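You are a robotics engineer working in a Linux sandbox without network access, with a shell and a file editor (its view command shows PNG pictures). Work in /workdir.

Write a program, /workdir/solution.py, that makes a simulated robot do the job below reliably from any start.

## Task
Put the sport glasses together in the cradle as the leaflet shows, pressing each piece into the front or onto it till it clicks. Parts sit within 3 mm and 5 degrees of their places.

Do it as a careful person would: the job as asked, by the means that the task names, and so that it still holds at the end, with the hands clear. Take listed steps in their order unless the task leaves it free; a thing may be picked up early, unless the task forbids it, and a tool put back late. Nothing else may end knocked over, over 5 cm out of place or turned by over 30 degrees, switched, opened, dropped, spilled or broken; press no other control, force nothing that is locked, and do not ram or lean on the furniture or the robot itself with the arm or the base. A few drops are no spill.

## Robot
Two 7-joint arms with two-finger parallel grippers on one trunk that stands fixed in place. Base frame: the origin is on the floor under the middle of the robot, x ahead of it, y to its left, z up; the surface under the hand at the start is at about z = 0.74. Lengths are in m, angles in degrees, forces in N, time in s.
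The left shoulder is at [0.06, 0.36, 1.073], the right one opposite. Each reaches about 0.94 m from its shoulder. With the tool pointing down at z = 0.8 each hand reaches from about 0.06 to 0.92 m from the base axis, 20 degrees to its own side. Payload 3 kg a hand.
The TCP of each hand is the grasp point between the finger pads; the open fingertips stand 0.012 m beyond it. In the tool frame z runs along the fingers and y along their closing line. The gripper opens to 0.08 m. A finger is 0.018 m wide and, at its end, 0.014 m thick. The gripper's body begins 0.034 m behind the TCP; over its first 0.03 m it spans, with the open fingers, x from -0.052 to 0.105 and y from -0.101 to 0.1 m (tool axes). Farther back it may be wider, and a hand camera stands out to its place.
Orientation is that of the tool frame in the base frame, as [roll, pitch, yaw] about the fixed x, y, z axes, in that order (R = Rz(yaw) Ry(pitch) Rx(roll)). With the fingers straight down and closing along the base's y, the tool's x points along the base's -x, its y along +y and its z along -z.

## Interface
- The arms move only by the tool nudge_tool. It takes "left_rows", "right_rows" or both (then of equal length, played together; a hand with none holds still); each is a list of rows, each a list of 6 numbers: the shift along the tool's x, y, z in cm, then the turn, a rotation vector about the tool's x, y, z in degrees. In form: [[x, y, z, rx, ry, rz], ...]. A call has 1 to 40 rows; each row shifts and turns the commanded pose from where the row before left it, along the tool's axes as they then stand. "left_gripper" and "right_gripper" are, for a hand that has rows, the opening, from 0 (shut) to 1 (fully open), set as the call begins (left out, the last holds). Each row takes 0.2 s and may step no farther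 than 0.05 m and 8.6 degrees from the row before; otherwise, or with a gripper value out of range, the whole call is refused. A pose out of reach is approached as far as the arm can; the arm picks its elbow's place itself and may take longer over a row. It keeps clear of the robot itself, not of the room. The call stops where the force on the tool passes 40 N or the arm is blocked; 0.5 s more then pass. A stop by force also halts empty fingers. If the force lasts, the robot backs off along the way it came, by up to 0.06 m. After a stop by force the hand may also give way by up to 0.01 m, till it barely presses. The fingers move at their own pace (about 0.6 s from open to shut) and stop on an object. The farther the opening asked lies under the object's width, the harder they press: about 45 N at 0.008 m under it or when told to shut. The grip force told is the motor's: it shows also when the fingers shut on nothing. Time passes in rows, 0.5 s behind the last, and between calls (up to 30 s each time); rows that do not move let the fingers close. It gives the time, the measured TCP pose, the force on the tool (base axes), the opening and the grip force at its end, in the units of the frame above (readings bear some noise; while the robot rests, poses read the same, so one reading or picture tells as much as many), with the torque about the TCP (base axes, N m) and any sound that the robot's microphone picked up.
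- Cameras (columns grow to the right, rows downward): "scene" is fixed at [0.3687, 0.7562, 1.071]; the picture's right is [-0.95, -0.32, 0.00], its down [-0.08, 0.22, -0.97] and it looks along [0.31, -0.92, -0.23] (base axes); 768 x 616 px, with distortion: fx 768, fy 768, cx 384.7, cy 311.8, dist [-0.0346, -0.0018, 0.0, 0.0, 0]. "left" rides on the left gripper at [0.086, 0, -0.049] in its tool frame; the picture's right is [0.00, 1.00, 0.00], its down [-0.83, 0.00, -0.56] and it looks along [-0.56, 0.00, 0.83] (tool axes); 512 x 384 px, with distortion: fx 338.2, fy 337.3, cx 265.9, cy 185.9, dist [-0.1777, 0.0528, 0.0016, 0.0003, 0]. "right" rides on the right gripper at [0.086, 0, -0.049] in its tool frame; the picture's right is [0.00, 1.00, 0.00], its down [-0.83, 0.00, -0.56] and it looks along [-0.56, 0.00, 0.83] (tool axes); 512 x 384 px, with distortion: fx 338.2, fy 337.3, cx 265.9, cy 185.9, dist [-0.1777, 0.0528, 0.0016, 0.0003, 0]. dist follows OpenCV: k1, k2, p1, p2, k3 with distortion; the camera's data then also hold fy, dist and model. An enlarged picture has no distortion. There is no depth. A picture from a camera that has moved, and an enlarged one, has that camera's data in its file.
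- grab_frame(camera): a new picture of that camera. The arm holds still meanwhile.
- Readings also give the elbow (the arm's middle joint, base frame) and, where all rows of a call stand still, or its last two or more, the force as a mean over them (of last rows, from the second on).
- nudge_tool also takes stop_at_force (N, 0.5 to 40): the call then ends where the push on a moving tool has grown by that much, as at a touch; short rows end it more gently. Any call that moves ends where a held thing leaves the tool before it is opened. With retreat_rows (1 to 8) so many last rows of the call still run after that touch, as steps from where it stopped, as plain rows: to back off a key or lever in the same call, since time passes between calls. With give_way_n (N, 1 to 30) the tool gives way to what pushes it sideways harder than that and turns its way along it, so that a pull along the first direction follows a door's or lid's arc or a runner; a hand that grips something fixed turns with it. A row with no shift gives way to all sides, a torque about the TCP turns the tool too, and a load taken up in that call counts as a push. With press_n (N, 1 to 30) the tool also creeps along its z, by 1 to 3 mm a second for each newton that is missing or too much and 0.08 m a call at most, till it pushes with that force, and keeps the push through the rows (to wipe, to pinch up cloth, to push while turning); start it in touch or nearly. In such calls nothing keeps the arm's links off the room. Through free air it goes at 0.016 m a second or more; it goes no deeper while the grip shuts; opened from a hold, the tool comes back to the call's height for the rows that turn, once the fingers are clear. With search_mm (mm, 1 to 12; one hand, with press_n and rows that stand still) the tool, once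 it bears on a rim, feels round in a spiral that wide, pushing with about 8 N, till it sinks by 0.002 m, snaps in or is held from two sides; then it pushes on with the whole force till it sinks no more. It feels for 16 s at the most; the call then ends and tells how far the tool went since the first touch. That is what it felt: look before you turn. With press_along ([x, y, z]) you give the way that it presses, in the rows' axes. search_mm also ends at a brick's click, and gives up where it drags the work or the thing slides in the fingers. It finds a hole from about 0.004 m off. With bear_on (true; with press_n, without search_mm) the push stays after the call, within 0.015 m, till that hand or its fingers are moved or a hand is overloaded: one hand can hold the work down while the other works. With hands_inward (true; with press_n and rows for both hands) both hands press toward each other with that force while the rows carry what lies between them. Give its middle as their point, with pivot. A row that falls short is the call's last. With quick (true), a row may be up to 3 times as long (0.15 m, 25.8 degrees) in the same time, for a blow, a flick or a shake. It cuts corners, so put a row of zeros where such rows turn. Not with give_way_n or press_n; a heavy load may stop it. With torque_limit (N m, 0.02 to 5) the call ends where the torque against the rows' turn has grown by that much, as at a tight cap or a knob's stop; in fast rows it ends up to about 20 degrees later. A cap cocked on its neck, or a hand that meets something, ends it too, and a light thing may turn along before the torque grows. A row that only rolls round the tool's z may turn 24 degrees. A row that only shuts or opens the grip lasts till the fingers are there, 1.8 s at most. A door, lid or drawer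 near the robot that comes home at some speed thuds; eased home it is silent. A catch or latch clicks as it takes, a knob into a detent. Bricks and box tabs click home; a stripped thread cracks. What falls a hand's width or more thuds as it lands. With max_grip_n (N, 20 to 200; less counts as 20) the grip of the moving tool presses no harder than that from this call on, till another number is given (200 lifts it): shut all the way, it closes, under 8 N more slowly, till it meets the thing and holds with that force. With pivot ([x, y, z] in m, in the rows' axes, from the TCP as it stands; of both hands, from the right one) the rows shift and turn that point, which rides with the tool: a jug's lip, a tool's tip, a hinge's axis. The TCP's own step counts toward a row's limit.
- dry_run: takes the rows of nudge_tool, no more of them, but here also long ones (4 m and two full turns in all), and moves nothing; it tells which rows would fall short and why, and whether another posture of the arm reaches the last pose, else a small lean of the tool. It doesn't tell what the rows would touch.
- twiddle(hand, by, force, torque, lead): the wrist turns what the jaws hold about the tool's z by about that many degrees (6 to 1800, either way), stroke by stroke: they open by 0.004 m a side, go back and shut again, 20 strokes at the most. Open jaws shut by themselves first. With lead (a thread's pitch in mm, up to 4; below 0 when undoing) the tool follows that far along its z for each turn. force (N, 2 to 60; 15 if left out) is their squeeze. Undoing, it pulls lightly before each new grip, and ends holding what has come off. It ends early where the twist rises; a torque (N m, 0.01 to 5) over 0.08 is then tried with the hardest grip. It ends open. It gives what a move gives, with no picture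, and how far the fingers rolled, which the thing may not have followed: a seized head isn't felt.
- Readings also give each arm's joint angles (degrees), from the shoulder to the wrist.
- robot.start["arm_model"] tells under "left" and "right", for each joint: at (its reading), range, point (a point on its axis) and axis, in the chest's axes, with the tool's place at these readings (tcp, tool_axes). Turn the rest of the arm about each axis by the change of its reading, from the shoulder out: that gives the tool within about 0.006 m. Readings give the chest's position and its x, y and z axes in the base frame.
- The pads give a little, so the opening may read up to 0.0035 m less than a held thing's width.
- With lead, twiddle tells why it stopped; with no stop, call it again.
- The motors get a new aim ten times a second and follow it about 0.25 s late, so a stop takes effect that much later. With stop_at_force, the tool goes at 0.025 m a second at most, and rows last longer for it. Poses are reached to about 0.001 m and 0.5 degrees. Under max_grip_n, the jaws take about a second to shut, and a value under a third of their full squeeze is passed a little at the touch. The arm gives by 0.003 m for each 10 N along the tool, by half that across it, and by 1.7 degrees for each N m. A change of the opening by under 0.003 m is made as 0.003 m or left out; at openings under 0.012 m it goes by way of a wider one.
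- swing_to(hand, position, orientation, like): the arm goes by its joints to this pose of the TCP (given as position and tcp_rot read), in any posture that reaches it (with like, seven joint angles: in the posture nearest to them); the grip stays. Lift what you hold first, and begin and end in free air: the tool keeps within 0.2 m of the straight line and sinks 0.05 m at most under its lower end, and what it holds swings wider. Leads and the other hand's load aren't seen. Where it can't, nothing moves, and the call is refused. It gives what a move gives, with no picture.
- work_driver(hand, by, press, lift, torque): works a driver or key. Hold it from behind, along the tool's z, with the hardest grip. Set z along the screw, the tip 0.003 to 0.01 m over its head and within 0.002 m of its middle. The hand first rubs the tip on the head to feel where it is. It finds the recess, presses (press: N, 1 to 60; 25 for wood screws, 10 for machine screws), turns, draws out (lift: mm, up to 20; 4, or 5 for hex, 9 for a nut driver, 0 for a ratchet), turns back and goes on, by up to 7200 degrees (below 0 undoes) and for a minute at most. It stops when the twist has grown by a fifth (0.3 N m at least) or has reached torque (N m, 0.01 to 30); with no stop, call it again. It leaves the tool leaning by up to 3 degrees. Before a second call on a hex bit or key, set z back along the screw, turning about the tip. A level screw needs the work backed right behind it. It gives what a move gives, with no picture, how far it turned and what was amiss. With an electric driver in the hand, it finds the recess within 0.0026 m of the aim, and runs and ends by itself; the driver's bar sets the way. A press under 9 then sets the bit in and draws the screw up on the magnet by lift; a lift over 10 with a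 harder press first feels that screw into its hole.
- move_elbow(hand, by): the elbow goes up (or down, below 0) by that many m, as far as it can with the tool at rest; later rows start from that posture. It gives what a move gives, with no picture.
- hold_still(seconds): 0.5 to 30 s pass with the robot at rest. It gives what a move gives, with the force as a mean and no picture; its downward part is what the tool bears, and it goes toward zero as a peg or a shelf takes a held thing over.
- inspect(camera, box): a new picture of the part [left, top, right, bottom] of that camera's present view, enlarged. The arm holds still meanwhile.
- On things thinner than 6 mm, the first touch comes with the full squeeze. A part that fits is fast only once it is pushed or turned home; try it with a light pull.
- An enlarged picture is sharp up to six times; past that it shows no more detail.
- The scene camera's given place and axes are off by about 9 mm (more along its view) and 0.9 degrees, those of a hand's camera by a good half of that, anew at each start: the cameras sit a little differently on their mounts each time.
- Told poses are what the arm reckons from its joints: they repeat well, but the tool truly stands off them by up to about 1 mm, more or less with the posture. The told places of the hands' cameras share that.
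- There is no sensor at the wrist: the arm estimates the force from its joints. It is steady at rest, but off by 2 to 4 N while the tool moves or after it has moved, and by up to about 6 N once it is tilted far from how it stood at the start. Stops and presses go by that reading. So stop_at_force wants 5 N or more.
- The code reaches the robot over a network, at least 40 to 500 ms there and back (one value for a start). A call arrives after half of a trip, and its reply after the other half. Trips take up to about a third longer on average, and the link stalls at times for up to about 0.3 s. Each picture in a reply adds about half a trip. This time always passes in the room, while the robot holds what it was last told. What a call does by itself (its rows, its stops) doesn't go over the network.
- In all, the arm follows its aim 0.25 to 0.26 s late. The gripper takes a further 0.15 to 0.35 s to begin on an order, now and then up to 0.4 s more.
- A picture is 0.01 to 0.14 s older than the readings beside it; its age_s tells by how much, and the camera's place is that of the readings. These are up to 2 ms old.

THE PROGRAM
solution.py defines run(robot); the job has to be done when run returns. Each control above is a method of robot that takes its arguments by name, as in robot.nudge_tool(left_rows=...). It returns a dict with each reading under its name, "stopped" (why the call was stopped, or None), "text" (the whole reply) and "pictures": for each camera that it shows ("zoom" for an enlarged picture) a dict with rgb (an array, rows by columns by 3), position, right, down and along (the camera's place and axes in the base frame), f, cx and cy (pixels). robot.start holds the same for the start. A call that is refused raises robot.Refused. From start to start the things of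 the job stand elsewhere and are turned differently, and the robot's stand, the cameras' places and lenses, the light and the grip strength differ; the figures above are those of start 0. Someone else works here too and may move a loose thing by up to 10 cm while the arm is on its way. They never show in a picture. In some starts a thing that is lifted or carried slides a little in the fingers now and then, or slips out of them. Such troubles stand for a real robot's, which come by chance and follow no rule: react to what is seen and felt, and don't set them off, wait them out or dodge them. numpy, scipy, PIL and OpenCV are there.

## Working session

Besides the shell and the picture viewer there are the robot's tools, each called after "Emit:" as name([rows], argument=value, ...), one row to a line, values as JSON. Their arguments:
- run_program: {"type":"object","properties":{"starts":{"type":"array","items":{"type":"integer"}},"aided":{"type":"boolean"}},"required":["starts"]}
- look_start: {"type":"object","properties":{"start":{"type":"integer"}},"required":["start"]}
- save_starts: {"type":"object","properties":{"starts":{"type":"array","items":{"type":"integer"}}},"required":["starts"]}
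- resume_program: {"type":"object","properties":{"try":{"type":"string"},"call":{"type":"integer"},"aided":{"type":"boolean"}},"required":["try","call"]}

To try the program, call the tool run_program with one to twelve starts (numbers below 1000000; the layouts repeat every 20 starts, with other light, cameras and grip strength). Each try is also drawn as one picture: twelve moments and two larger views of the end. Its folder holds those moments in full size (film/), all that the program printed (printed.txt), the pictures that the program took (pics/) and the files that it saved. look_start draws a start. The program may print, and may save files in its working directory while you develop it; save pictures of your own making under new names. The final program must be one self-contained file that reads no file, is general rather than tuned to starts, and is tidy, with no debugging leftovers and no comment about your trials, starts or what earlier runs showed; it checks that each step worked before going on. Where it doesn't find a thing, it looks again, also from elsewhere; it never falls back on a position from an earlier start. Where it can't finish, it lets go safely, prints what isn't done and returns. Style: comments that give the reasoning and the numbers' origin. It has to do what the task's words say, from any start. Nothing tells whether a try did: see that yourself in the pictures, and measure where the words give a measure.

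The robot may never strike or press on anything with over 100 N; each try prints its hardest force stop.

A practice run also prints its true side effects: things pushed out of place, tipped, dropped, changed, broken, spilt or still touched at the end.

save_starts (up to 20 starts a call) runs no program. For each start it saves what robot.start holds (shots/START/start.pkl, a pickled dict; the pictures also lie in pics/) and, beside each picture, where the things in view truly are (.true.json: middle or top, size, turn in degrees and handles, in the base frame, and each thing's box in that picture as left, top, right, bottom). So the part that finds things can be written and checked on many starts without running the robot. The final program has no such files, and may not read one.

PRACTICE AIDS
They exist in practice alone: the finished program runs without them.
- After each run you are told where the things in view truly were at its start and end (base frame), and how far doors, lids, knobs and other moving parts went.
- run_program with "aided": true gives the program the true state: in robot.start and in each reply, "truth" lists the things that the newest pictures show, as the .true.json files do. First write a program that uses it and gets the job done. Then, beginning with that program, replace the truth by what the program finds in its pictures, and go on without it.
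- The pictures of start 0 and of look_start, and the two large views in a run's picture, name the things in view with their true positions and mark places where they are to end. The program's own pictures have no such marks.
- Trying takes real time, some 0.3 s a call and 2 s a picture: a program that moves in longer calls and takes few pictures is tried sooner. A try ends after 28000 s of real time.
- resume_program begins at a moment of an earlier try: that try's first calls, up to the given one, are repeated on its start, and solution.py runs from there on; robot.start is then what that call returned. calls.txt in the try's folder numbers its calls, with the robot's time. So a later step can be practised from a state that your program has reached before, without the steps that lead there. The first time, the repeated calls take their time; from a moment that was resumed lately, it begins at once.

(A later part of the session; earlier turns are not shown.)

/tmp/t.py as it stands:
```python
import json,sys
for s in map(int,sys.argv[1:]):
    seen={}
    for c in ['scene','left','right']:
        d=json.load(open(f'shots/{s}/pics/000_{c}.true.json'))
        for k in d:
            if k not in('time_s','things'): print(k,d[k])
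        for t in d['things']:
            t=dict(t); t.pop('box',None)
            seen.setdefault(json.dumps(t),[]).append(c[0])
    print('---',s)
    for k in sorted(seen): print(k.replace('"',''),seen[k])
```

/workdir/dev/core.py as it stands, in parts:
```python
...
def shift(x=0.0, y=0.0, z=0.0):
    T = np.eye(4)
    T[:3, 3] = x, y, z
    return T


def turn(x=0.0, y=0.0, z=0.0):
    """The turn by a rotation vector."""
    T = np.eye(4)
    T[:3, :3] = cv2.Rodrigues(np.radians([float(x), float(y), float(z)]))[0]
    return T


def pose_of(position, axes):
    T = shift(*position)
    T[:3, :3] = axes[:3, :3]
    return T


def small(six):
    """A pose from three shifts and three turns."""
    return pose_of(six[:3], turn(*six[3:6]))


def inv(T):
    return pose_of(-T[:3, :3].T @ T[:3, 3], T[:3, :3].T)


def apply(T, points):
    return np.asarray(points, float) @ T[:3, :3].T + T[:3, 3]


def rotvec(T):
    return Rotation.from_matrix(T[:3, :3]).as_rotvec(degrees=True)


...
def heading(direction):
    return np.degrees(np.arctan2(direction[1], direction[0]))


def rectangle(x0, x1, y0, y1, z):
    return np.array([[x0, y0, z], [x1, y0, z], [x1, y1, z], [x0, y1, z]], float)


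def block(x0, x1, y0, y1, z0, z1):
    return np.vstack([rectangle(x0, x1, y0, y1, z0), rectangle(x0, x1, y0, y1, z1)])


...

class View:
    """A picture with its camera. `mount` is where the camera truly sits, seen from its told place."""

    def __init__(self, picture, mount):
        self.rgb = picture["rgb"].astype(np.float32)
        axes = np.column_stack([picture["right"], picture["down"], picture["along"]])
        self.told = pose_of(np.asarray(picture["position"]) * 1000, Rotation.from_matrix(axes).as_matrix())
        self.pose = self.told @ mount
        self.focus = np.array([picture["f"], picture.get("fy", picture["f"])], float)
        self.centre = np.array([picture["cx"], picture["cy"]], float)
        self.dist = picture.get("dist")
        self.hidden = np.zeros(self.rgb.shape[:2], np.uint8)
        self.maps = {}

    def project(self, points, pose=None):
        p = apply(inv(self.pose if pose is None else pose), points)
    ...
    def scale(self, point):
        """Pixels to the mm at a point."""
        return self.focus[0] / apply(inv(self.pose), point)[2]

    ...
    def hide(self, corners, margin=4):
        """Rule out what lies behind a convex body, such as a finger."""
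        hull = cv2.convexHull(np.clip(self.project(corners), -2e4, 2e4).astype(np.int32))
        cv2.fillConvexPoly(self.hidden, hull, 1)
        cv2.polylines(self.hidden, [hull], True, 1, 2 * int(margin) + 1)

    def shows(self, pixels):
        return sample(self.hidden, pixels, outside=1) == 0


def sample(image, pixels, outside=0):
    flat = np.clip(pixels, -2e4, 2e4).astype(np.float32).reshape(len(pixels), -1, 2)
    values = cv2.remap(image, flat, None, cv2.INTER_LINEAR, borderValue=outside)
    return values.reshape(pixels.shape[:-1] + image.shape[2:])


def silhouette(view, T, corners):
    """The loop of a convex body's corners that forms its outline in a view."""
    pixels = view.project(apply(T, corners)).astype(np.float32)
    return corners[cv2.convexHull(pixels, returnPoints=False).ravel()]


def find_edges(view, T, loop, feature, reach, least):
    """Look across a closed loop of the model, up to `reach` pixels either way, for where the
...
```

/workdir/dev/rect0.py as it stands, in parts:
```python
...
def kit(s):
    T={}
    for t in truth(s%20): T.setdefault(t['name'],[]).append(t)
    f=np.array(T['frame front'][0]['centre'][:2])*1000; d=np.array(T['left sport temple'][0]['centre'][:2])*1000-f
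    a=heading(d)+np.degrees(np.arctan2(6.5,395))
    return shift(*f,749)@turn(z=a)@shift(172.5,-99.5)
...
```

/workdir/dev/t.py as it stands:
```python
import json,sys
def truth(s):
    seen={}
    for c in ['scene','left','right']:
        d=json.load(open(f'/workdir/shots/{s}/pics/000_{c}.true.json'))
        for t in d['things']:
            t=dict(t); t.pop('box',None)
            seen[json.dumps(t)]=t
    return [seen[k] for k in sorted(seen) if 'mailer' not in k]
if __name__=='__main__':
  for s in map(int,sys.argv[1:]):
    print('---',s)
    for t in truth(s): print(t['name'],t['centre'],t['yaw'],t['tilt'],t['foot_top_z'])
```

View /workdir/v/m.png

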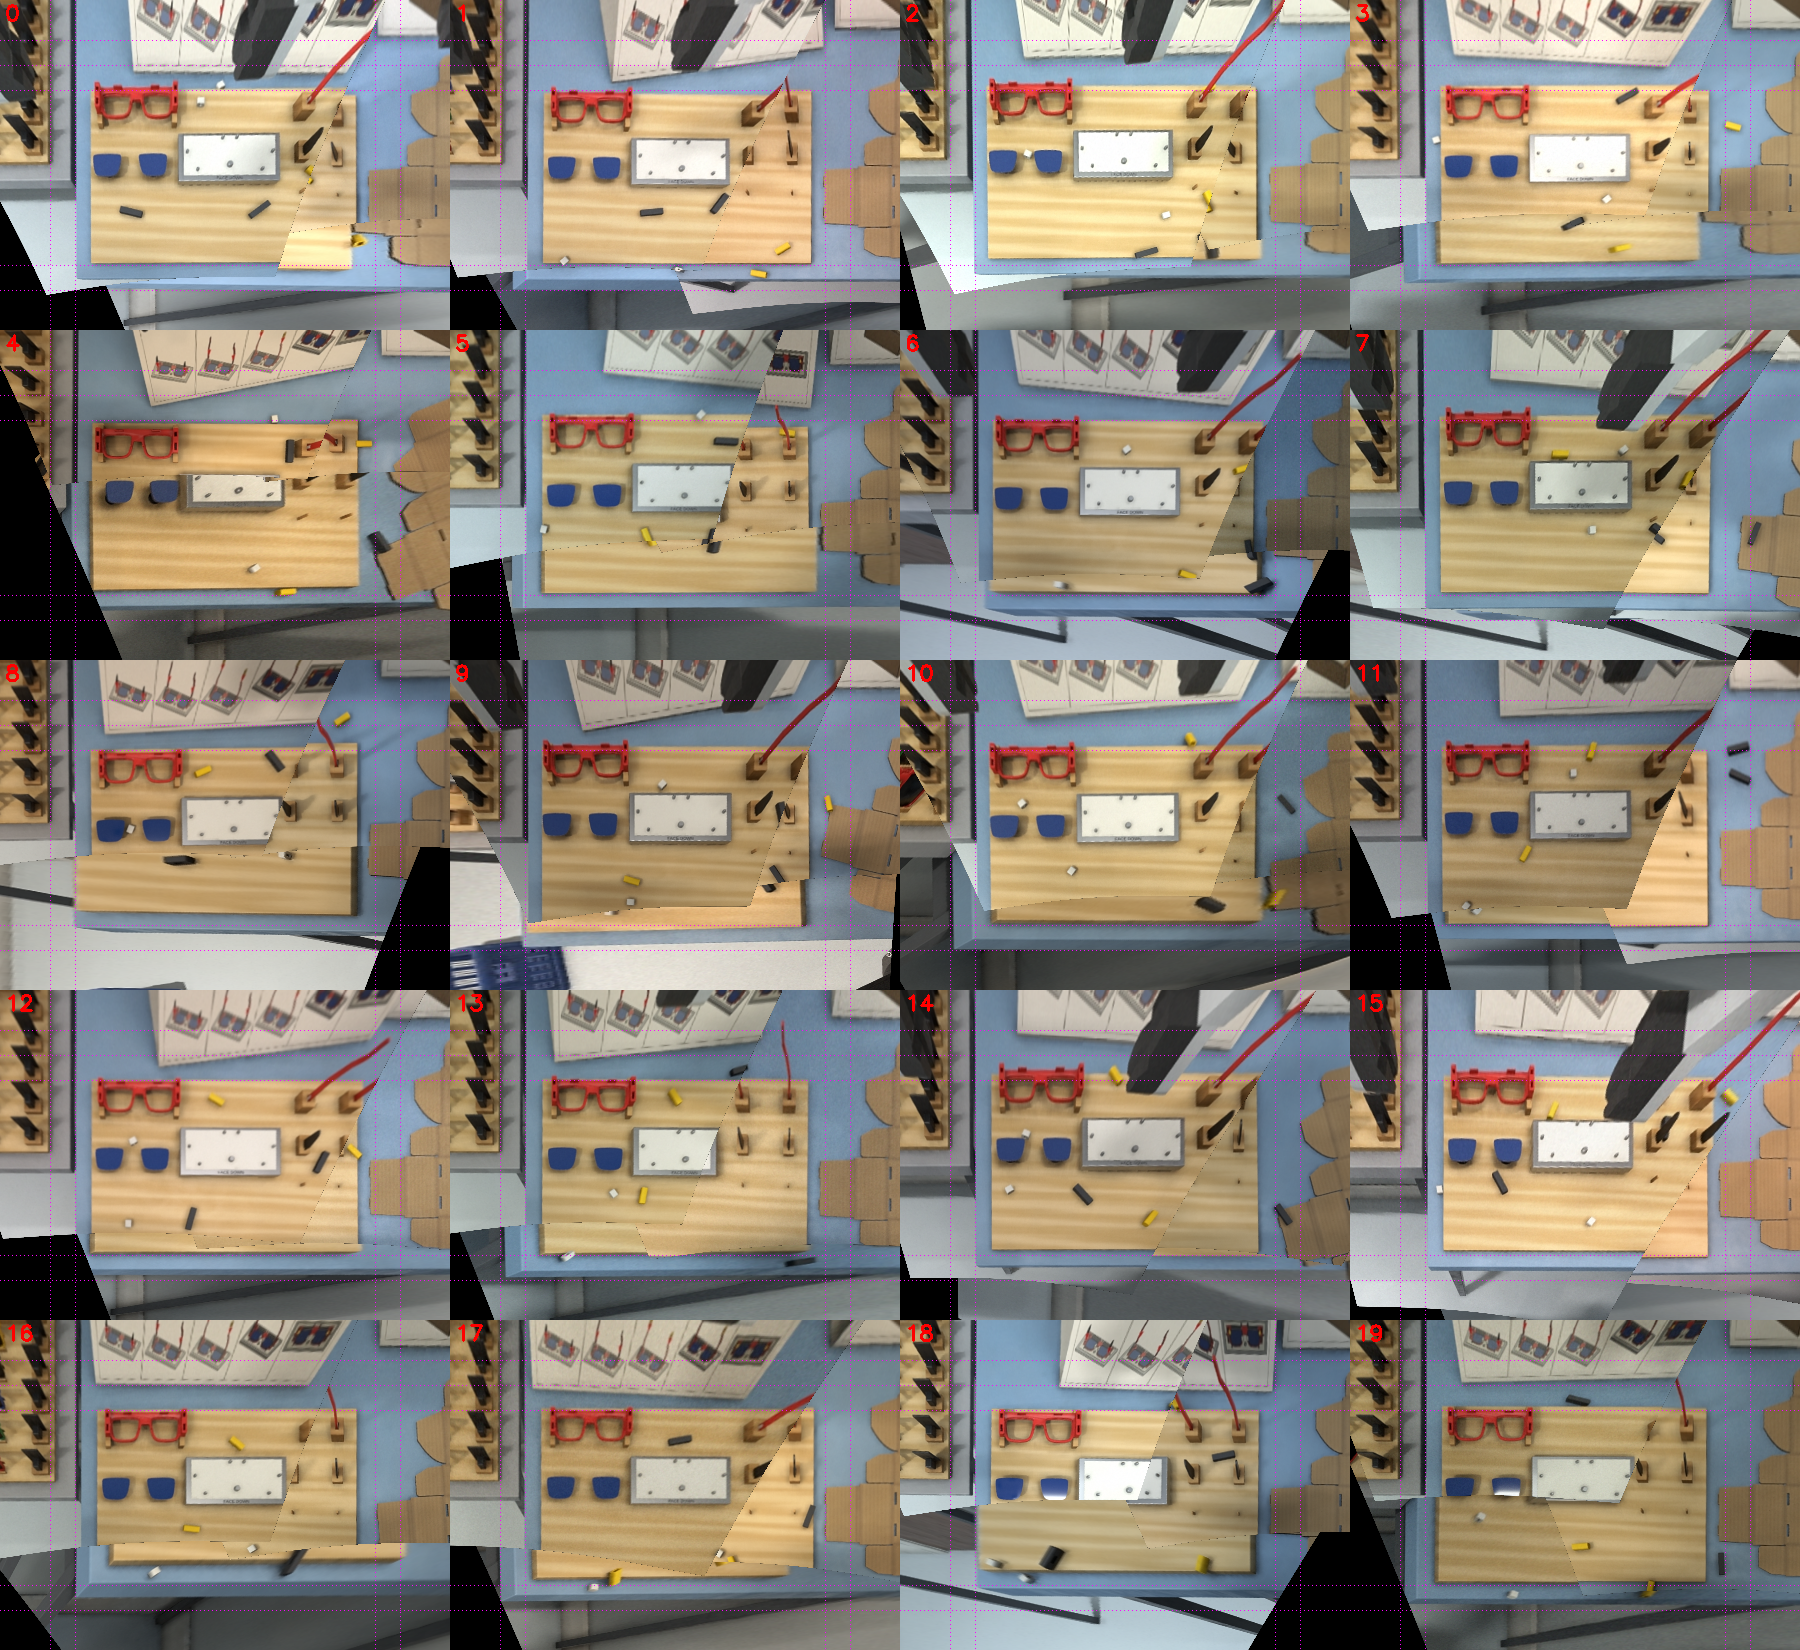

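```bash
cd /workdir
python3 - <<'E'
s=open('dev/core.py').read()
a=s.index('class View:'); b=s.index('        self.focus =')
s=s[:a]+'''class View:
    """A picture, with the pose of the tool that took it and the camera's mount on that tool."""

    def __init__(self, picture, tool, mount):
        self.rgb = picture["rgb"].astype(np.float32)
        self.tool = tool
        self.pose = tool @ mount
'''+s[b:]
s+='''

class Outline:
    """Edges of a model: `loop` is a closed line on it, or with `convex` the corners of a body
    whose silhouette counts. The feature is higher inside than outside by at least `least`."""

    def __init__(self, loop, feature, least, convex=False, weight=1.0, only=None):
        self.loop, self.feature, self.least = np.asarray(loop, float), feature, least
        self.convex, self.weight, self.only = convex, weight, only

    def edges(self, view, T, reach):
        loop = silhouette(view, T, self.loop) if self.convex else self.loop
        found = find_edges(view, T, loop, self.feature, reach, self.least)
        keep = self.only(found[0]) if self.only else slice(None)
        return [part[keep] for part in found]


def fit(views, outlines, T, spread, reach, mount=None, mount_spread=None):
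    """Move a model till its outlines lie on the edges in the views. `spread` tells how far off
    the pose may be along and about its own axes, `reach` how many mm to look for the edges at
    first. With `mount`, the camera's mount is fitted as well. Gives the pose, the share of the
    outline that lies on an edge, and the mount."""
    spreads = np.array(list(spread) + list(mount_spread if mount is not None else []), float)
    x = np.zeros(len(spreads))

    def unpack(x):
        x = x * spreads
        return T @ small(x[:6]), None if mount is None else mount @ small(x[6:])

    def misses(x, seen):
        pose, new_mount = unpack(x)
        return [np.sum((view.project(apply(pose, points), None if mount is None else view.tool @ new_mount)
                        - pixels) * normals, axis=1) for view, _, points, normals, pixels, _ in seen]

    reach_px = max(reach * max(view.scale(T[:3, 3]) for view in views), 3.0)
    share = 0.0
    for radius in list(np.geomspace(reach_px, 3.0, 6)) + [3.0]:
        pose, new_mount = unpack(x)
        for view in views if mount is not None else []:
            view.pose = view.tool @ new_mount
        seen = [(view, outline.weight, *outline.edges(view, pose, radius)) for view in views for outline in outlines]
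        seen = [s for s in seen if len(s[2])]
        if sum(s[5].sum() for s in seen) < 10:
            return T, 0.0, mount
        weights = np.concatenate([s[1] * s[5] for s in seen])
        for width in (radius / 2, radius / 4, radius / 6):
            miss = np.concatenate(misses(x, seen))
            slope = np.column_stack([(np.concatenate(misses(x + 1e-3 * e, seen)) - miss) * 1e3
                                     for e in np.eye(len(x))])
            # Cauchy weights drop stray edges; neighbouring samples err alike, so each counts a tenth.
            w = weights / (1 + (miss / width) ** 2) ** 2 * 0.1 / width ** 2
            x = x - np.linalg.solve(slope.T @ (slope * w[:, None]) + np.eye(len(x)), slope.T @ (w * miss) + x)
        on_edge = (np.abs(np.concatenate(misses(x, seen))) < 1.5) & (weights > 0)
        share = on_edge.mean()
    pose, new_mount = unpack(x)
    return pose, share, new_mount


# Features: all but the last two are ratios, so they bear shadows and any exposure.

def coolness(c):
    """Low on wood, yellow and red; about zero on grey, black and white; high on blue."""
    return (c[..., 2] - c[..., 0]) / (c.sum(-1) + 20)


def redness(c):
    return (c[..., 0] - 1.6 * c[..., 1] + 0.6 * c[..., 2]) / (c.sum(-1) + 20)


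def not_red(c):
    return -redness(c)


def yellowness(c):
    return (np.minimum(c[..., 0], c[..., 1]) - c[..., 2]) / (c.sum(-1) + 20)


def brightness(c):
    return np.sqrt(c.mean(-1) / 255)


def darkness(c):
    return -np.log(c.max(-1) + 25)
'''
open('dev/core.py','w').write(s)
E
cat > dev/arm.py <<'E'


# ---------------------------------------------------------------- the arms

class Trouble(Exception):
    """A step did not work."""


TIP = 12.2          # the fingertips beyond the TCP
FINGER = 9.0        # half a finger's width
UPRIGHT = pose_of((0, 0, 0), np.array([[0, -1, 0], [-1, 0, 0], [0, 0, -1.0]]))


def attitude(yaw=0.0, tilt=0.0, lean=0.0):
    """The tool's axes. With all zero the fingers point down and close along x, and the camera is
    on the robot's side. Tilt turns about the closing line, raising the camera."""
    return turn(z=yaw) @ UPRIGHT @ turn(x=lean) @ turn(y=tilt)


def angles_of(T):
    """Yaw, tilt and lean of a tool pose."""
    spin, lean, tilt = Rotation.from_matrix((UPRIGHT.T @ T)[:3, :3]).as_euler("ZXY", degrees=True)
    return np.array([-spin, tilt, lean])


class Arm:
    """One arm with its camera. Its poses are in the kit's frame, as this arm has measured it."""

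    def __init__(self, robot, side, readings):
        self.robot, self.side, self.readings = robot, side, readings
        self.sign = 1 if side == "left" else -1
        # Until the board is found: the stated table height, straight ahead of the robot.
        self.kit = shift(600, 0, 749) @ turn(z=-90)
        self.aim = self.pose()
        self.rests = 1
        self.opening = self.width()
        told = robot.start["pictures"][side]
        axes = Rotation.from_matrix(np.column_stack([told["right"], told["down"], told["along"]])).as_matrix()
        self.mount = inv(self.kit @ self.aim) @ pose_of(np.asarray(told["position"]) * 1000, axes)
        self.lens = dict(told)
        chest = np.array(readings["chest position"])
        self.base = 1000 * (chest + robot.start["arm_model"][side]["point"][0])

    # -- readings

    def pose(self):
        axes = Rotation.from_euler("xyz", self.readings[self.side + "_tcp_rot"], degrees=True).as_matrix()
        return inv(self.kit) @ pose_of(np.array(self.readings[self.side + "_position"]) * 1000, axes)

    def width(self):
        return self.readings[self.side + "_width"] * 1000

    def force(self):
        return self.kit[:3, :3].T @ self.readings[self.side + "_wrist_force"]

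    def rebase(self, kit):
        """Take `kit`, given in the present frame, as the new frame."""
        self.kit = self.kit @ kit
        self.aim = inv(kit) @ self.aim

    # -- reach

    def shoulder(self):
        return apply(inv(self.kit), self.base)

    def facing(self, point):
        """The yaw at which the camera is on the shoulder's side of a point."""
        return heading(np.asarray(point)[:2] - self.shoulder()[:2]) - 90

    def twist(self, T):
        """About how far the last joint is from the middle of its range (-209 to 119 degrees)."""
        return (angles_of(T)[0] - self.facing(T[:3, 3]) + 45 * self.sign + 180) % 360 - 180

    def line(self, A, B, step=45.0, angle=8.0):
        """Poses from A to B, turning the way round that the last joint allows."""
        ends = [np.r_[T[:3, 3], self.twist(T) + self.facing(T[:3, 3]) - 45 * self.sign, angles_of(T)[1:]]
                for T in (A, B)]
        change = ends[1] - ends[0]
        turned = np.linalg.norm(change[3:]) + 0.3 * min(abs(change[3]), abs(change[4]))
        count = int(max(np.linalg.norm(change[:3]) / step, turned / angle)) + 1
        return [pose_of(q[:3], attitude(*q[3:])) for q in np.linspace(*ends, count + 1)[1:]]

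    @staticmethod
    def rows(start, poses):
        steps = [inv(A) @ B for A, B in zip([start] + poses, poses)]
        return [[float(v) for v in np.r_[D[:3, 3] / 10, rotvec(D)]] for D in steps]

    # -- moves

    def play(self, poses, opening=None, **options):
        """Go through the poses, and keep track of the pose that the robot then aims at."""
        if opening is not None:
            self.opening = opening
            options[self.side + "_gripper"] = float(opening / 80)
        for first in range(0, len(poses), 40):
            batch = poses[first:first + 40]
            reply = self.robot.nudge_tool(**{self.side + "_rows": self.rows(self.aim, batch)}, **options)
            self.readings.update(reply)
            if reply["stopped"] or "press_n" in options:
                self.aim, self.rests = self.pose(), 0
                break
            self.aim = batch[-1]
        return reply

    def move(self, *goals, opening=None, step=45.0):
        """Go through free air by straight lines."""
        poses = [T for A, B in zip((self.aim,) + goals, goals) for T in self.line(A, B, step)]
        reply = self.play(poses, opening)
        if reply["stopped"]:
            raise Trouble("the %s arm was stopped: %s" % (self.side, reply["stopped"]))
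        # The aim itself can't be read: it is the mean of where the tool comes to rest about it.
        self.rests += 1
        miss = inv(self.aim) @ self.pose()
        self.aim = self.aim @ small(np.r_[miss[:3, 3], rotvec(miss)] / min(self.rests, 5))

    def jaws(self, opening, **options):
        return self.play([self.aim] * 2, opening, **options)

    # -- pictures

    def viewpoint(self, point, distance, yaw=0.0, tilt=0.0):
        """The tool's pose that has a point in the middle of the picture."""
        axes = attitude(yaw, tilt)
        return pose_of(np.asarray(point) - apply(axes @ self.mount, (0, 0, distance)), axes)

    def picture(self, points=None, margin=4.0):
        """A whole picture, or one enlarged round the points."""
        tool = self.pose()
        if points is None:
            picture = self.robot.grab_frame(camera=self.side)["pictures"][self.side]
        else:
            whole = View(self.lens, tool, self.mount)
            size = np.array(whole.rgb.shape[1::-1])
            pixels = whole.project(points)
            low, high = pixels.min(0), pixels.max(0)
            span = high - low + 2 * margin * whole.scale(np.mean(points, axis=0))
            half = size * np.clip(np.max(span / size), 1 / 6, 0.98) / 2     # sharp up to six times
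            middle = np.clip((low + high) / 2, half, size - half)
            box = [int(round(v)) for v in np.r_[middle - half, middle + half]]
            picture = self.robot.inspect(camera=self.side, box=box)["pictures"]["zoom"]
        view = View(picture, tool, self.mount)
        for side in (1, -1):
            inner = self.width() / 2
            view.hide(apply(tool, block(-FINGER, FINGER, inner, inner + 15, -7, TIP) * (1, side, 1)))
            view.hide(apply(tool, block(-11, 11, inner + 8, inner + 28, -36, -5) * (1, side, 1)))
        return view
E
cat > dev/kit.py <<'E'


# ---------------------------------------------------------------- finding the kit

BOARD = (-265, 265, -195, 145)
CRADLE = [Outline(rectangle(-94.7, 94.7, -44.7, 44.7, 11), coolness, 0.03, weight=0.1),
          Outline(rectangle(-85, 85, -35, 39, 13), brightness, 0.05)]


def from_above(view, x, y, z):
    """The view redrawn on the level z over the grid x by y, and where it shows anything."""
    grid = np.stack([*np.meshgrid(x, y), np.full((len(y), len(x)), float(z))], -1)
    pixels = view.project(grid)
    return sample(view.rgb, pixels), view.shows(pixels)


def find_board(view):
    """Match a colour sketch of the board (wood on blue, with the grey cradle) to a view."""
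    cell = 3.0
    grid = np.arange(-600, 600, cell)
    rgb, shown = from_above(view, grid, grid, 6)
    seen = np.clip(coolness(rgb), -0.15, 0.05)
    seen = np.where(shown, seen - seen[shown].mean(), 0).astype(np.float32)
    near = np.arange(-360, 360.1, cell)
    best = (-np.inf, None)
    for yaw in np.arange(-30, 30.1, 1.5):
        x, y = np.moveaxis(np.stack(np.meshgrid(near, near), -1) @ turn(z=yaw)[:2, :2], -1, 0)

        def inside(x0, x1, y0, y1, rim=0):
            return (x > x0 - rim) & (x < x1 + rim) & (y > y0 - rim) & (y < y1 + rim)

        cradle = (-95, 95, -45, 45)
        sketch = (1.0 * inside(*BOARD, 20) - 2.0 * inside(*BOARD) + 1.0 * inside(*BOARD, -20)
                  + 6.0 * inside(*cradle) - 3.0 * inside(*cradle, 25))
        _, score, _, at = cv2.minMaxLoc(cv2.matchTemplate(seen, sketch.astype(np.float32), cv2.TM_CCORR))
        if score > best[0]:
            best = score, shift(grid[at[0]] + 360, grid[at[1]] + 360) @ turn(z=yaw)
    return best[1]
E
cat > dev/dbg.py <<'E'


# ======================= development only
import pickle, sys, time, base64, zlib
_LOG=open('log.txt','w'); _N=[0]; _CALL=[0]; _T0=time.time(); _TRUTH=[None]
np.set_printoptions(precision=2,suppress=True,linewidth=200)
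def log(*a):
    print(*a,file=_LOG,flush=True)
def six(T): return np.r_[T[:3,3],rotvec(T)].round(2)
def tool6(T): return np.r_[T[:3,3],angles_of(T)].round(2)
class Spy:
    def __init__(s,r): s._r=r; s.start=r.start; s.Refused=r.Refused; _TRUTH[0]=r.start.get('truth')
    def __getattr__(s,n):
        f=getattr(s._r,n)
        def g(**k):
            _CALL[0]+=1
            r=f(**k)
            if r.get('truth'): _TRUTH[0]=r['truth']
            return r
        return g
_pic=Arm.picture
def _picture(self,*a,**k):
    v=_pic(self,*a,**k); n='p%04d'%_CALL[0]; v.name=n
    cv2.imwrite(n+'.png',v.rgb[:,:,::-1].astype(np.uint8))
    pickle.dump(dict(tool=v.tool,mount=self.mount,kit=self.kit,f=v.focus,c=v.centre,dist=v.dist,hidden=np.packbits(v.hidden),side=self.side,width=self.width(),truth=_TRUTH[0]),open(n+'.pkl','wb'))
    log('   pic',n,self.side,sys._getframe(1).f_code.co_name)
    return v
Arm.picture=_picture
_play=Arm.play
def _play2(self,poses,opening=None,**k):
    r=_play(self,poses,opening,**k)
    extra={a:b for a,b in r.items() if not a.startswith(('left','right','chest')) and a not in('text','pictures','truth','time_s') and b is not None}
    log('   #%d t=%.0f'%(_CALL[0],r['time_s']),self.side[0],sys._getframe(1).f_code.co_name,len(poses),'to',tool6(poses[-1]),'err',(self.pose()[:3,3]-poses[-1][:3,3]).round(1),'F',self.force().round(1),'w %.1f'%self.width(),r[self.side+'_finger_force'],k or '',str(extra)[:260] if extra else '')
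    return r
Arm.play=_play2
_fit=fit
def fit(views,outlines,T,*a,**k):
    r=_fit(views,outlines,T,*a,**k)
    if not globals().get('_QUIET'): log('   fit',sys._getframe(1).f_code.co_name,[getattr(v,'name','') for v in views],six(T),'->',six(r[0]),'share %.2f'%r[1])
    return r
E
cat > dev/off.py <<'E'
import sys,glob,pickle,os
def _load(mods):
    for m in mods:
        f='/workdir/dev/%s.py'%m
        if os.path.exists(f): exec(compile(open(f).read(),f,'exec'),globals())
_load(open('/workdir/dev/mods').read().split())
np.set_printoptions(precision=2,suppress=True,linewidth=200)
def six(T): return np.r_[T[:3,3],rotvec(T)].round(2)
def tool6(T): return np.r_[T[:3,3],angles_of(T)].round(2)
def rundir(r): return glob.glob('/workdir/runs/%03d_*'%r)[0] if isinstance(r,int) else r
def load(run,n):
    b=rundir(run)+'/p%04d'%n; d=pickle.load(open(b+'.pkl','rb'))
    rgb=cv2.imread(b+'.png')[:,:,::-1]
    v=View(dict(rgb=rgb,f=d['f'][0],fy=d['f'][1],cx=d['c'][0],cy=d['c'][1],dist=d['dist']),d['tool'],d['mount'])
    v.hidden=np.unpackbits(d['hidden']).reshape(rgb.shape[:2]); v.d=d; v.name='p%04d'%n
    return v
def draw(v,outlines=(),T=None,sc=1.5,edges=True,col=(0,255,0)):
    im=v.rgb.copy(); im[v.hidden>0]=im[v.hidden>0]*0.7+[40,0,40]
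    im=cv2.resize(im.astype(np.uint8),None,fx=sc,fy=sc,interpolation=cv2.INTER_CUBIC)
    for o in outlines:
        p,n,f,ok=o.edges(v,T,3); q=v.project(apply(T,p))
        for a,b,k in zip(q,f,ok):
            good=k and np.linalg.norm(a-b)<1.5
            cv2.circle(im,tuple(int(round(x)) for x in (a+.5)*sc-.5),1,col if good else (255,0,255),-1)
    im=np.ascontiguousarray(im[::-1,::-1]); cv2.putText(im,v.name,(4,16),0,0.5,(255,255,0),1)
    return im
def mont(ims,cols=3,out='m'):
    h=max(i.shape[0] for i in ims);w=max(i.shape[1] for i in ims)
    W=np.zeros((h*((len(ims)+cols-1)//cols),w*min(cols,len(ims)),3),np.uint8)
    for k,i in enumerate(ims): W[k//cols*h:k//cols*h+i.shape[0],k%cols*w:k%cols*w+i.shape[1]]=i
    cv2.imwrite('/workdir/v/%s.png'%out,W[:,:,::-1])
def plane(v,T,x0,x1,y0,y1,res,grid=5,gain=1):
    """view redrawn on the xy plane of T with a mm grid"""
    x=np.arange(x0,x1,1/res);y=np.arange(y1,y0,-1/res)
    P=apply(T,np.stack([*np.meshgrid(x,y),np.zeros((len(y),len(x)))],-1))
    im=np.clip(sample(v.rgb,v.project(P))*gain,0,255).astype(np.uint8).copy()
    for g in np.arange(np.ceil(x0/grid)*grid,x1,grid):
        c=int(round((g-x0)*res)); im[::4,min(c,len(x)-1)]=(0,255,255); cv2.putText(im,'%g'%g,(c+1,10),0,0.35,(255,255,255),1)
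    for g in np.arange(np.floor(y1/grid)*grid,y0,-grid):
        c=int(round((y1-g)*res)); im[min(c,len(y)-1),::4]=(0,255,255); cv2.putText(im,'%g'%g,(1,c-1),0,0.35,(255,255,255),1)
    return im
E
echo "core arm kit" > dev/mods
cat > dev/build.sh <<'E'
#!/bin/bash
# build.sh extra... : modules + dbg + extras -> solution.py
cd /workdir; (for m in $(cat dev/mods) dbg "$@"; do cat dev/$m.py; done) > solution.py; python3 -m py_compile solution.py
E
chmod +x dev/build.sh
cat > dev/tb.py <<'E'
from off import *
from rect0 import kit
import time
class R: pass
for s in range(20):
    r=R(); r.start=pickle.load(open(f'/workdir/shots/{s}/start.pkl','rb'))
    a=Arm(r,'left',r.start); v=View(r.start['pictures']['left'],a.pose(),a.mount)
    t=time.time(); K=find_board(v); K2,sh,_=fit([v],CRADLE[:1],K,[10,10,.01,.01,.01,3],12)
    print(s,six(inv(kit(s))@a.kit@K),six(inv(kit(s))@a.kit@K2),round(sh,2),round(time.time()-t,1))
print(angles_of(attitude(100,40,-10)))
E
cd dev; python3 tb.py
```

```text
0 [2.27 0.6  0.   0.   0.   0.24] [-1.97 -0.53 -0.   -0.   -0.    0.41] 0.99 0.2
1 [ 0.81 -2.05  0.    0.    0.    0.32] [-0.97 -5.12 -0.    0.    0.   -0.27] 0.61 0.2
2 [-7.56  8.38  0.    0.    0.    0.8 ] [-9.97  7.15 -0.   -0.    0.    0.43] 0.85 0.2
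3 [1.33 6.68 0.   0.   0.   0.41] [ 0.35  7.07  0.    0.   -0.    0.34] 0.98 0.2
4 [113.28 179.88   0.     0.     0.     6.17] [113.32 179.44  -0.    -0.     0.     6.14] 0.14 0.2
5 [1.47 8.39 0.   0.   0.   0.78] [ 1.64  7.51  0.    0.   -0.    0.53] 0.97 0.2
6 [ 5.97 -1.24  0.    0.    0.   -0.12] [ 2.3  -3.53 -0.    0.    0.   -0.19] 1.0 0.2
7 [-2.08  5.26  0.    0.    0.    0.99] [-2.55  2.98  0.    0.   -0.    0.64] 0.94 0.2
8 [-0.7   6.18  0.    0.    0.    0.75] [0.16 3.96 0.   0.   0.   0.77] 1.0 0.2
9 [7.57 5.58 0.   0.   0.   0.08] [ 4.    2.76  0.    0.   -0.    0.02] 1.0 0.2
10 [1.18 5.97 0.   0.   0.   0.86] [ 0.63  3.5   0.    0.   -0.    0.76] 0.95 0.2
11 [3.45 8.78 0.   0.   0.   0.9 ] [ 0.41  8.35 -0.   -0.   -0.    0.61] 1.0 0.2
12 [ 1.12 -0.93  0.    0.    0.    0.7 ] [ 0.97 -1.92  0.    0.   -0.    0.15] 1.0 0.2
13 [ 0.7  -1.04  0.    0.    0.    1.34] [ 0.44 -2.05 -0.    0.    0.    0.43] 1.0 0.2
14 [ 1.32 10.27  0.    0.    0.    0.22] [ 0.19  6.42 -0.    0.   -0.    0.18] 0.99 0.2
15 [2.53 3.04 0.   0.   0.   0.11] [ 1.79  0.74 -0.   -0.    0.   -0.21] 0.93 0.2
16 [10.68  3.05  0.    0.    0.    1.  ] [ 9.03  1.7   0.   -0.   -0.    0.24] 1.0 0.2
17 [-2.44  3.55  0.    0.    0.    0.11] [-3.14  1.7  -0.   -0.   -0.   -0.16] 1.0 0.2
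18 [-247.41  192.33    0.      0.      0.     -4.85] [-247.33  191.16   -0.      0.      0.     -4.94] 0.14 0.2
19 [4.15 7.83 0.   0.   0.   1.28] [ 2.44  7.34 -0.    0.    0.    0.2 ] 0.92 0.2
[100.  40. -10.]
```

```bash
cd /workdir; cat >> dev/kit.py <<'E'


def locate_kit(arm):
    """Find the board from high up, trying several places."""
    for x, y in ((-80, -170), (-200, -120), (60, -120), (-80, -260), (-80, -30)):
        arm.move(pose_of((x, y, 320), attitude()), opening=80)
        view = arm.picture()
        kit, share, _ = fit([view], CRADLE[:1], find_board(view), (10, 10, 0.01, 0.01, 0.01, 3), 12)
        if share > 0.6:
            return kit
    raise Trouble("the cradle was not found")


def calibrate(arm):
    """Look at the cradle from several sides. Only the true mount of the camera makes the views agree."""
    ahead = arm.facing((0, 0))
    corners = block(-95, 95, -45, 45, 0, 13)
    views = []
    for yaw, tilt, distance in ((0, -20, 230), (45, -8, 230), (10, 12, 220), (-45, -8, 230), (-90, 0, 230),
                                (-65, -20, 260), (25, -20, 260)):
        arm.move(arm.viewpoint((0, 0, 13), distance, ahead + arm.sign * yaw, tilt), opening=80)
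        views.append(arm.picture(corners, 12))
        if len(views) >= 5:
            kit, share, mount = fit(views, CRADLE[:1], np.eye(4), (15, 15, 8, 0.1, 0.1, 2), 16,
                                    arm.mount, (8, 8, 8, 1, 1, 1))
            if share > 0.6:
                kit, _, arm.mount = fit(views, CRADLE, kit, (3, 3, 3, 0.1, 0.1, 1), 2, mount, (3, 3, 3, 1, 1, 1))
                arm.rebase(kit)
                return
    raise Trouble("the %s camera could not be calibrated" % arm.side)
E
cat > dev/e5.py <<'E'
def run(robot):
    robot=Spy(robot); rd=dict(robot.start)
    L,R=Arm(robot,'left',rd),Arm(robot,'right',rd)
    R.move(pose_of((420,-200,300),attitude()))
    k=locate_kit(L); L.rebase(k); calibrate(L); R.rebase(inv(R.kit)@L.kit)
    log('kit',six(L.kit),'mount',six(L.mount))
    def shot(a,c,size,d,yaw,tilt,more=()):
        a.move(a.viewpoint(c,d,yaw,tilt))
        for cc,ss in ((c,size),)+tuple(more):
            a.picture(np.array(cc)+block(-1,1,-1,1,-1,1)*np.array(ss)/2)
    for p in ((-100,0,100),(0,500,100)):
        r=robot.dry_run(left_rows=L.rows(L.aim,[L.aim,pose_of(p,attitude()),pose_of(p,attitude(100)),pose_of(p,attitude(170))])); log({k:v for k,v in r.items() if k!='truth'})
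    F=np.array([-172.5,99.5,17])
    for du in (-45,0,45): shot(L,F+(du,0,0),(62,56,8),150,0,30)
    shot(L,F,(62,56,8),170,0,-25,[(F+(-50,0,0),(55,56,8)),(F+(50,0,0),(55,56,8))])
    L.move(pose_of((-200,0,130),attitude()))
    shot(L,F+(-45,0,0),(62,56,8),190,-90,-15,[(F+(40,0,0),(62,56,8))])
    for u in (-227.5,-142.7): shot(L,(u,-16.4,15),(52,41,2),150,0,15)
    for g in (80,40,12):
        L.move(pose_of((-100,-100,90),attitude()),opening=g)
        L.picture(apply(L.aim,block(-9,9,g/2-8,g/2+14,-6,12)));L.picture(apply(L.aim,block(-9,9,-g/2+8,-g/2-14,-6,12)))
    L.move(L.viewpoint((0,200,0),420,0,0),opening=80); L.picture()
    L.move(L.viewpoint((-200,250,100),320,-30,-20)); L.picture()
    L.move(pose_of((-380,-200,300),attitude()))
    calibrate(R); log('kit',six(R.kit),'mount',six(R.mount))
    shot(R,(228,14,23),(16,30,44),200,0,-20,[((142,14,23),(16,30,44)),((222,95,70),(20,28,135)),((147,95,70),(20,28,135))])
    shot(R,(228,14,23),(16,30,44),200,90,-30)
    R.move(pose_of((330,0,200),attitude(90,-30)))
    shot(R,(222,95,80),(20,28,110),220,90,-45,[((222,95,120),(10,20,30)),((222,95,20),(20,30,40))])
    R.move(pose_of((300,-50,220),attitude(0,-30)))
    shot(R,(222,95,80),(20,28,110),220,0,-45,[((218,90,120),(10,20,30)),((222,95,20),(20,30,40))])
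    R.move(R.viewpoint((180,0,0),300,0,25)); R.picture(block(110,260,-90,120,0,10))
    log(pickle.dumps((L.kit,L.mount,R.kit,R.mount)).hex()[:10])
E
dev/build.sh e5
```

```text
(no output)
```

Emit:
run_program(starts=[19], aided=true)

```text
start 19: the program ran to its end; ended at 73 s after 76 calls; force stops 0; side effects: none; picture: runs/008_start19/film.png
truly, at the start (base frame, m): frame front middle [0.691, 0.132, 0.767], turned -90.0 degrees; left mirror lens middle [0.576, 0.102, 0.764], turned -90.0 degrees; nose pad middle [0.516, 0.15, 0.753], turned 32.0 degrees; brow pad middle [0.434, -0.337, 0.744], turned 3.0 degrees; side shield middle [0.606, -0.269, 0.772], turned -90.0 degrees; left sport temple middle [0.686, -0.263, 0.816], turned -90.0 degrees; ear grip middle [0.385, -0.199, 0.749], turned -180.0 degrees; right mirror lens middle [0.575, 0.187, 0.764], turned -90.0 degrees; nose pad middle [0.373, 0.07, 0.744], turned -40.0 degrees; brow pad middle [0.75, -0.038, 0.745], turned -104.0 degrees; side shield middle [0.606, -0.183, 0.772], turned -90.0 degrees; right sport temple middle [0.686, -0.188, 0.816], turned -90.0 degrees; ear grip middle [0.463, -0.066, 0.753], turned 62.0 degrees; glazing cradle middle [0.592, -0.041, 0.759], turned -90.0 degrees; nose rest middle [0.621, 0.334, 0.776], turned -90.0 degrees; nose rest middle [0.681, 0.334, 0.776], turned -90.0 degrees
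truly, at the end (base frame, m): frame front middle [0.691, 0.132, 0.767], turned -90.0 degrees; left mirror lens middle [0.576, 0.102, 0.764], turned -90.0 degrees; nose pad middle [0.516, 0.15, 0.753], turned 32.0 degrees; brow pad middle [0.434, -0.337, 0.744], turned 3.0 degrees; side shield middle [0.606, -0.269, 0.772], turned -90.0 degrees; left sport temple middle [0.686, -0.263, 0.816], turned -90.0 degrees; ear grip middle [0.385, -0.199, 0.749], turned -180.0 degrees; right mirror lens middle [0.575, 0.187, 0.764], turned -90.0 degrees; nose pad middle [0.373, 0.07, 0.744], turned -40.0 degrees; brow pad middle [0.75, -0.038, 0.745], turned -104.0 degrees; side shield middle [0.606, -0.183, 0.772], turned -90.0 degrees; right sport temple middle [0.686, -0.188, 0.816], turned -90.0 degrees; ear grip middle [0.463, -0.066, 0.753], turned 62.0 degrees; brown mailer left inner wall middle [0.533, -0.362, 0.741], turned to 0.0 degrees (shut 90.0, open 0.0); brown mailer left wall top middle [0.533, -0.396, 0.741], turned to 0.0 degrees (shut 90.0, open 0.0); brown mailer left back ear middle [0.623, -0.439, 0.741], turned to 0.0 degrees (shut 90.0, open 0.0)
truly, parts that move: brown mailer left front ear turns from 90 (shut) to 0 (open) degrees: -0 at the start, -0 to -0 on the way, -0 at the end; brown mailer left outer wall turns from 90 (shut) to 0 (open) degrees: -0 at the start, -0 to -0 on the way, -0 at the end; brown mailer left wall top turns from 90 (shut) to 0 (open) degrees: 0 at the start, 0 to 0 on the way, 0 at the end; brown mailer left inner wall turns from 90 (shut) to 0 (open) degrees: 0 at the start, 0 to 0 on the way, 0 at the end; brown mailer left back ear turns from 90 (shut) to 0 (open) degrees: 0 at the start, 0 to 0 on the way, 0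 at the end; brown mailer left lid wing turns from 90 (shut) to 0 (open) degrees: 0 at the start, 0 to 0 on the way, 0 at the end
```

```bash
cd /workdir; d=$(ls -d runs/* | tail -1); echo $d; grep -v "^   #" $d/log.txt | grep -v "pic " | cut -c1-1200; grep pic $d/log.txt | awk '{printf $2" "}'
```

```text
runs/008_start19
   fit locate_kit ['p0003'] [45.   3.   0.   0.   0.   1.5] -> [45.67  1.92  0.    0.    0.    0.85] share 0.88
   fit calibrate ['p0005', 'p0007', 'p0009', 'p0011', 'p0013'] [0. 0. 0. 0. 0. 0.] -> [-4.95 -9.44  1.38  0.   -0.   -0.59] share 1.00
   fit calibrate ['p0005', 'p0007', 'p0009', 'p0011', 'p0013'] [-4.95 -9.44  1.38  0.   -0.   -0.59] -> [-4.98 -9.72  0.74  0.01 -0.01 -0.64] share 0.99
kit [592.13 -40.83 749.74   0.    -0.01 -89.78] mount [ 91.52   2.52 -44.86 -26.66 -26.87  86.94]
{'stopped': None, 'text': 'left hand would fall short: row 4 (row 4: joint 7 at its end (1 is at the shoulder); short by 0.002 m and 39.0 degrees; another posture of the arm reaches the last pose)', 'left hand would fall short': 'row 4 (row 4: joint 7 at its end (1 is at the shoulder); short by 0.002 m and 39.0 degrees; another posture of the arm reaches the last pose)', 'pictures': {}}
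{'stopped': None, 'text': 'left hand would fall short: row 2, 3, 4 (row 2: the arm is stretched; short by 0.322 m and 87.0 degrees; no clear posture reaches the last pose from here)', 'left hand would fall short': 'row 2, 3, 4 (row 2: the arm is stretched; short by 0.322 m and 87.0 degrees; no clear posture reaches the last pose from here)', 'pictures': {}}
   fit calibrate ['p0049', 'p0051', 'p0053', 'p0055', 'p0057'] [0. 0. 0. 0. 0. 0.] -> [-0.41 -0.26 -0.57 -0.01  0.   -0.34] share 1.00
   fit calibrate ['p0049', 'p0051', 'p0053', 'p0055', 'p0057'] [-0.41 -0.26 -0.57 -0.01  0.   -0.34] -> [-0.34 -0.38 -0.45 -0.08  0.05 -0.28] share 0.93
kit [591.75 -40.5  749.29  -0.02   0.09 -90.07] mount [ 87.93  -1.14 -48.71 -26.42 -27.09  86.94]
800495ee02
p0003 p0005 p0007 p0009 p0011 p0013 None, None, p0017 p0019 p0021 p0023 p0024 p0025 p0028 p0029 p0031 p0033 p0035 p0036 p0038 p0039 p0041 p0042 p0044 p0046 p0049 p0051 p0053 p0055 p0057 p0059 p0060 p0061 p0062 p0064 p0067 p0068 p0069 p0072 p0073 p0074 p0076 
```

```bash
cd /workdir
cd dev; python3 - <<'E'
from off import *
F=shift(-172.5,99.5,12)
ims=[plane(load(8,17),F@shift(z=5),-80,-10,-32,32,9),plane(load(8,19),F@shift(z=5),-35,35,-32,32,9),plane(load(8,21),F@shift(z=13),10,80,-32,32,9),
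plane(load(8,24),F@shift(z=5),-80,-10,-32,32,9),plane(load(8,23),F@shift(z=5),-35,35,-32,32,9),plane(load(8,25),F@shift(z=13),10,80,-32,32,9)]
mont(ims)
E
```

```text
(no output)
```

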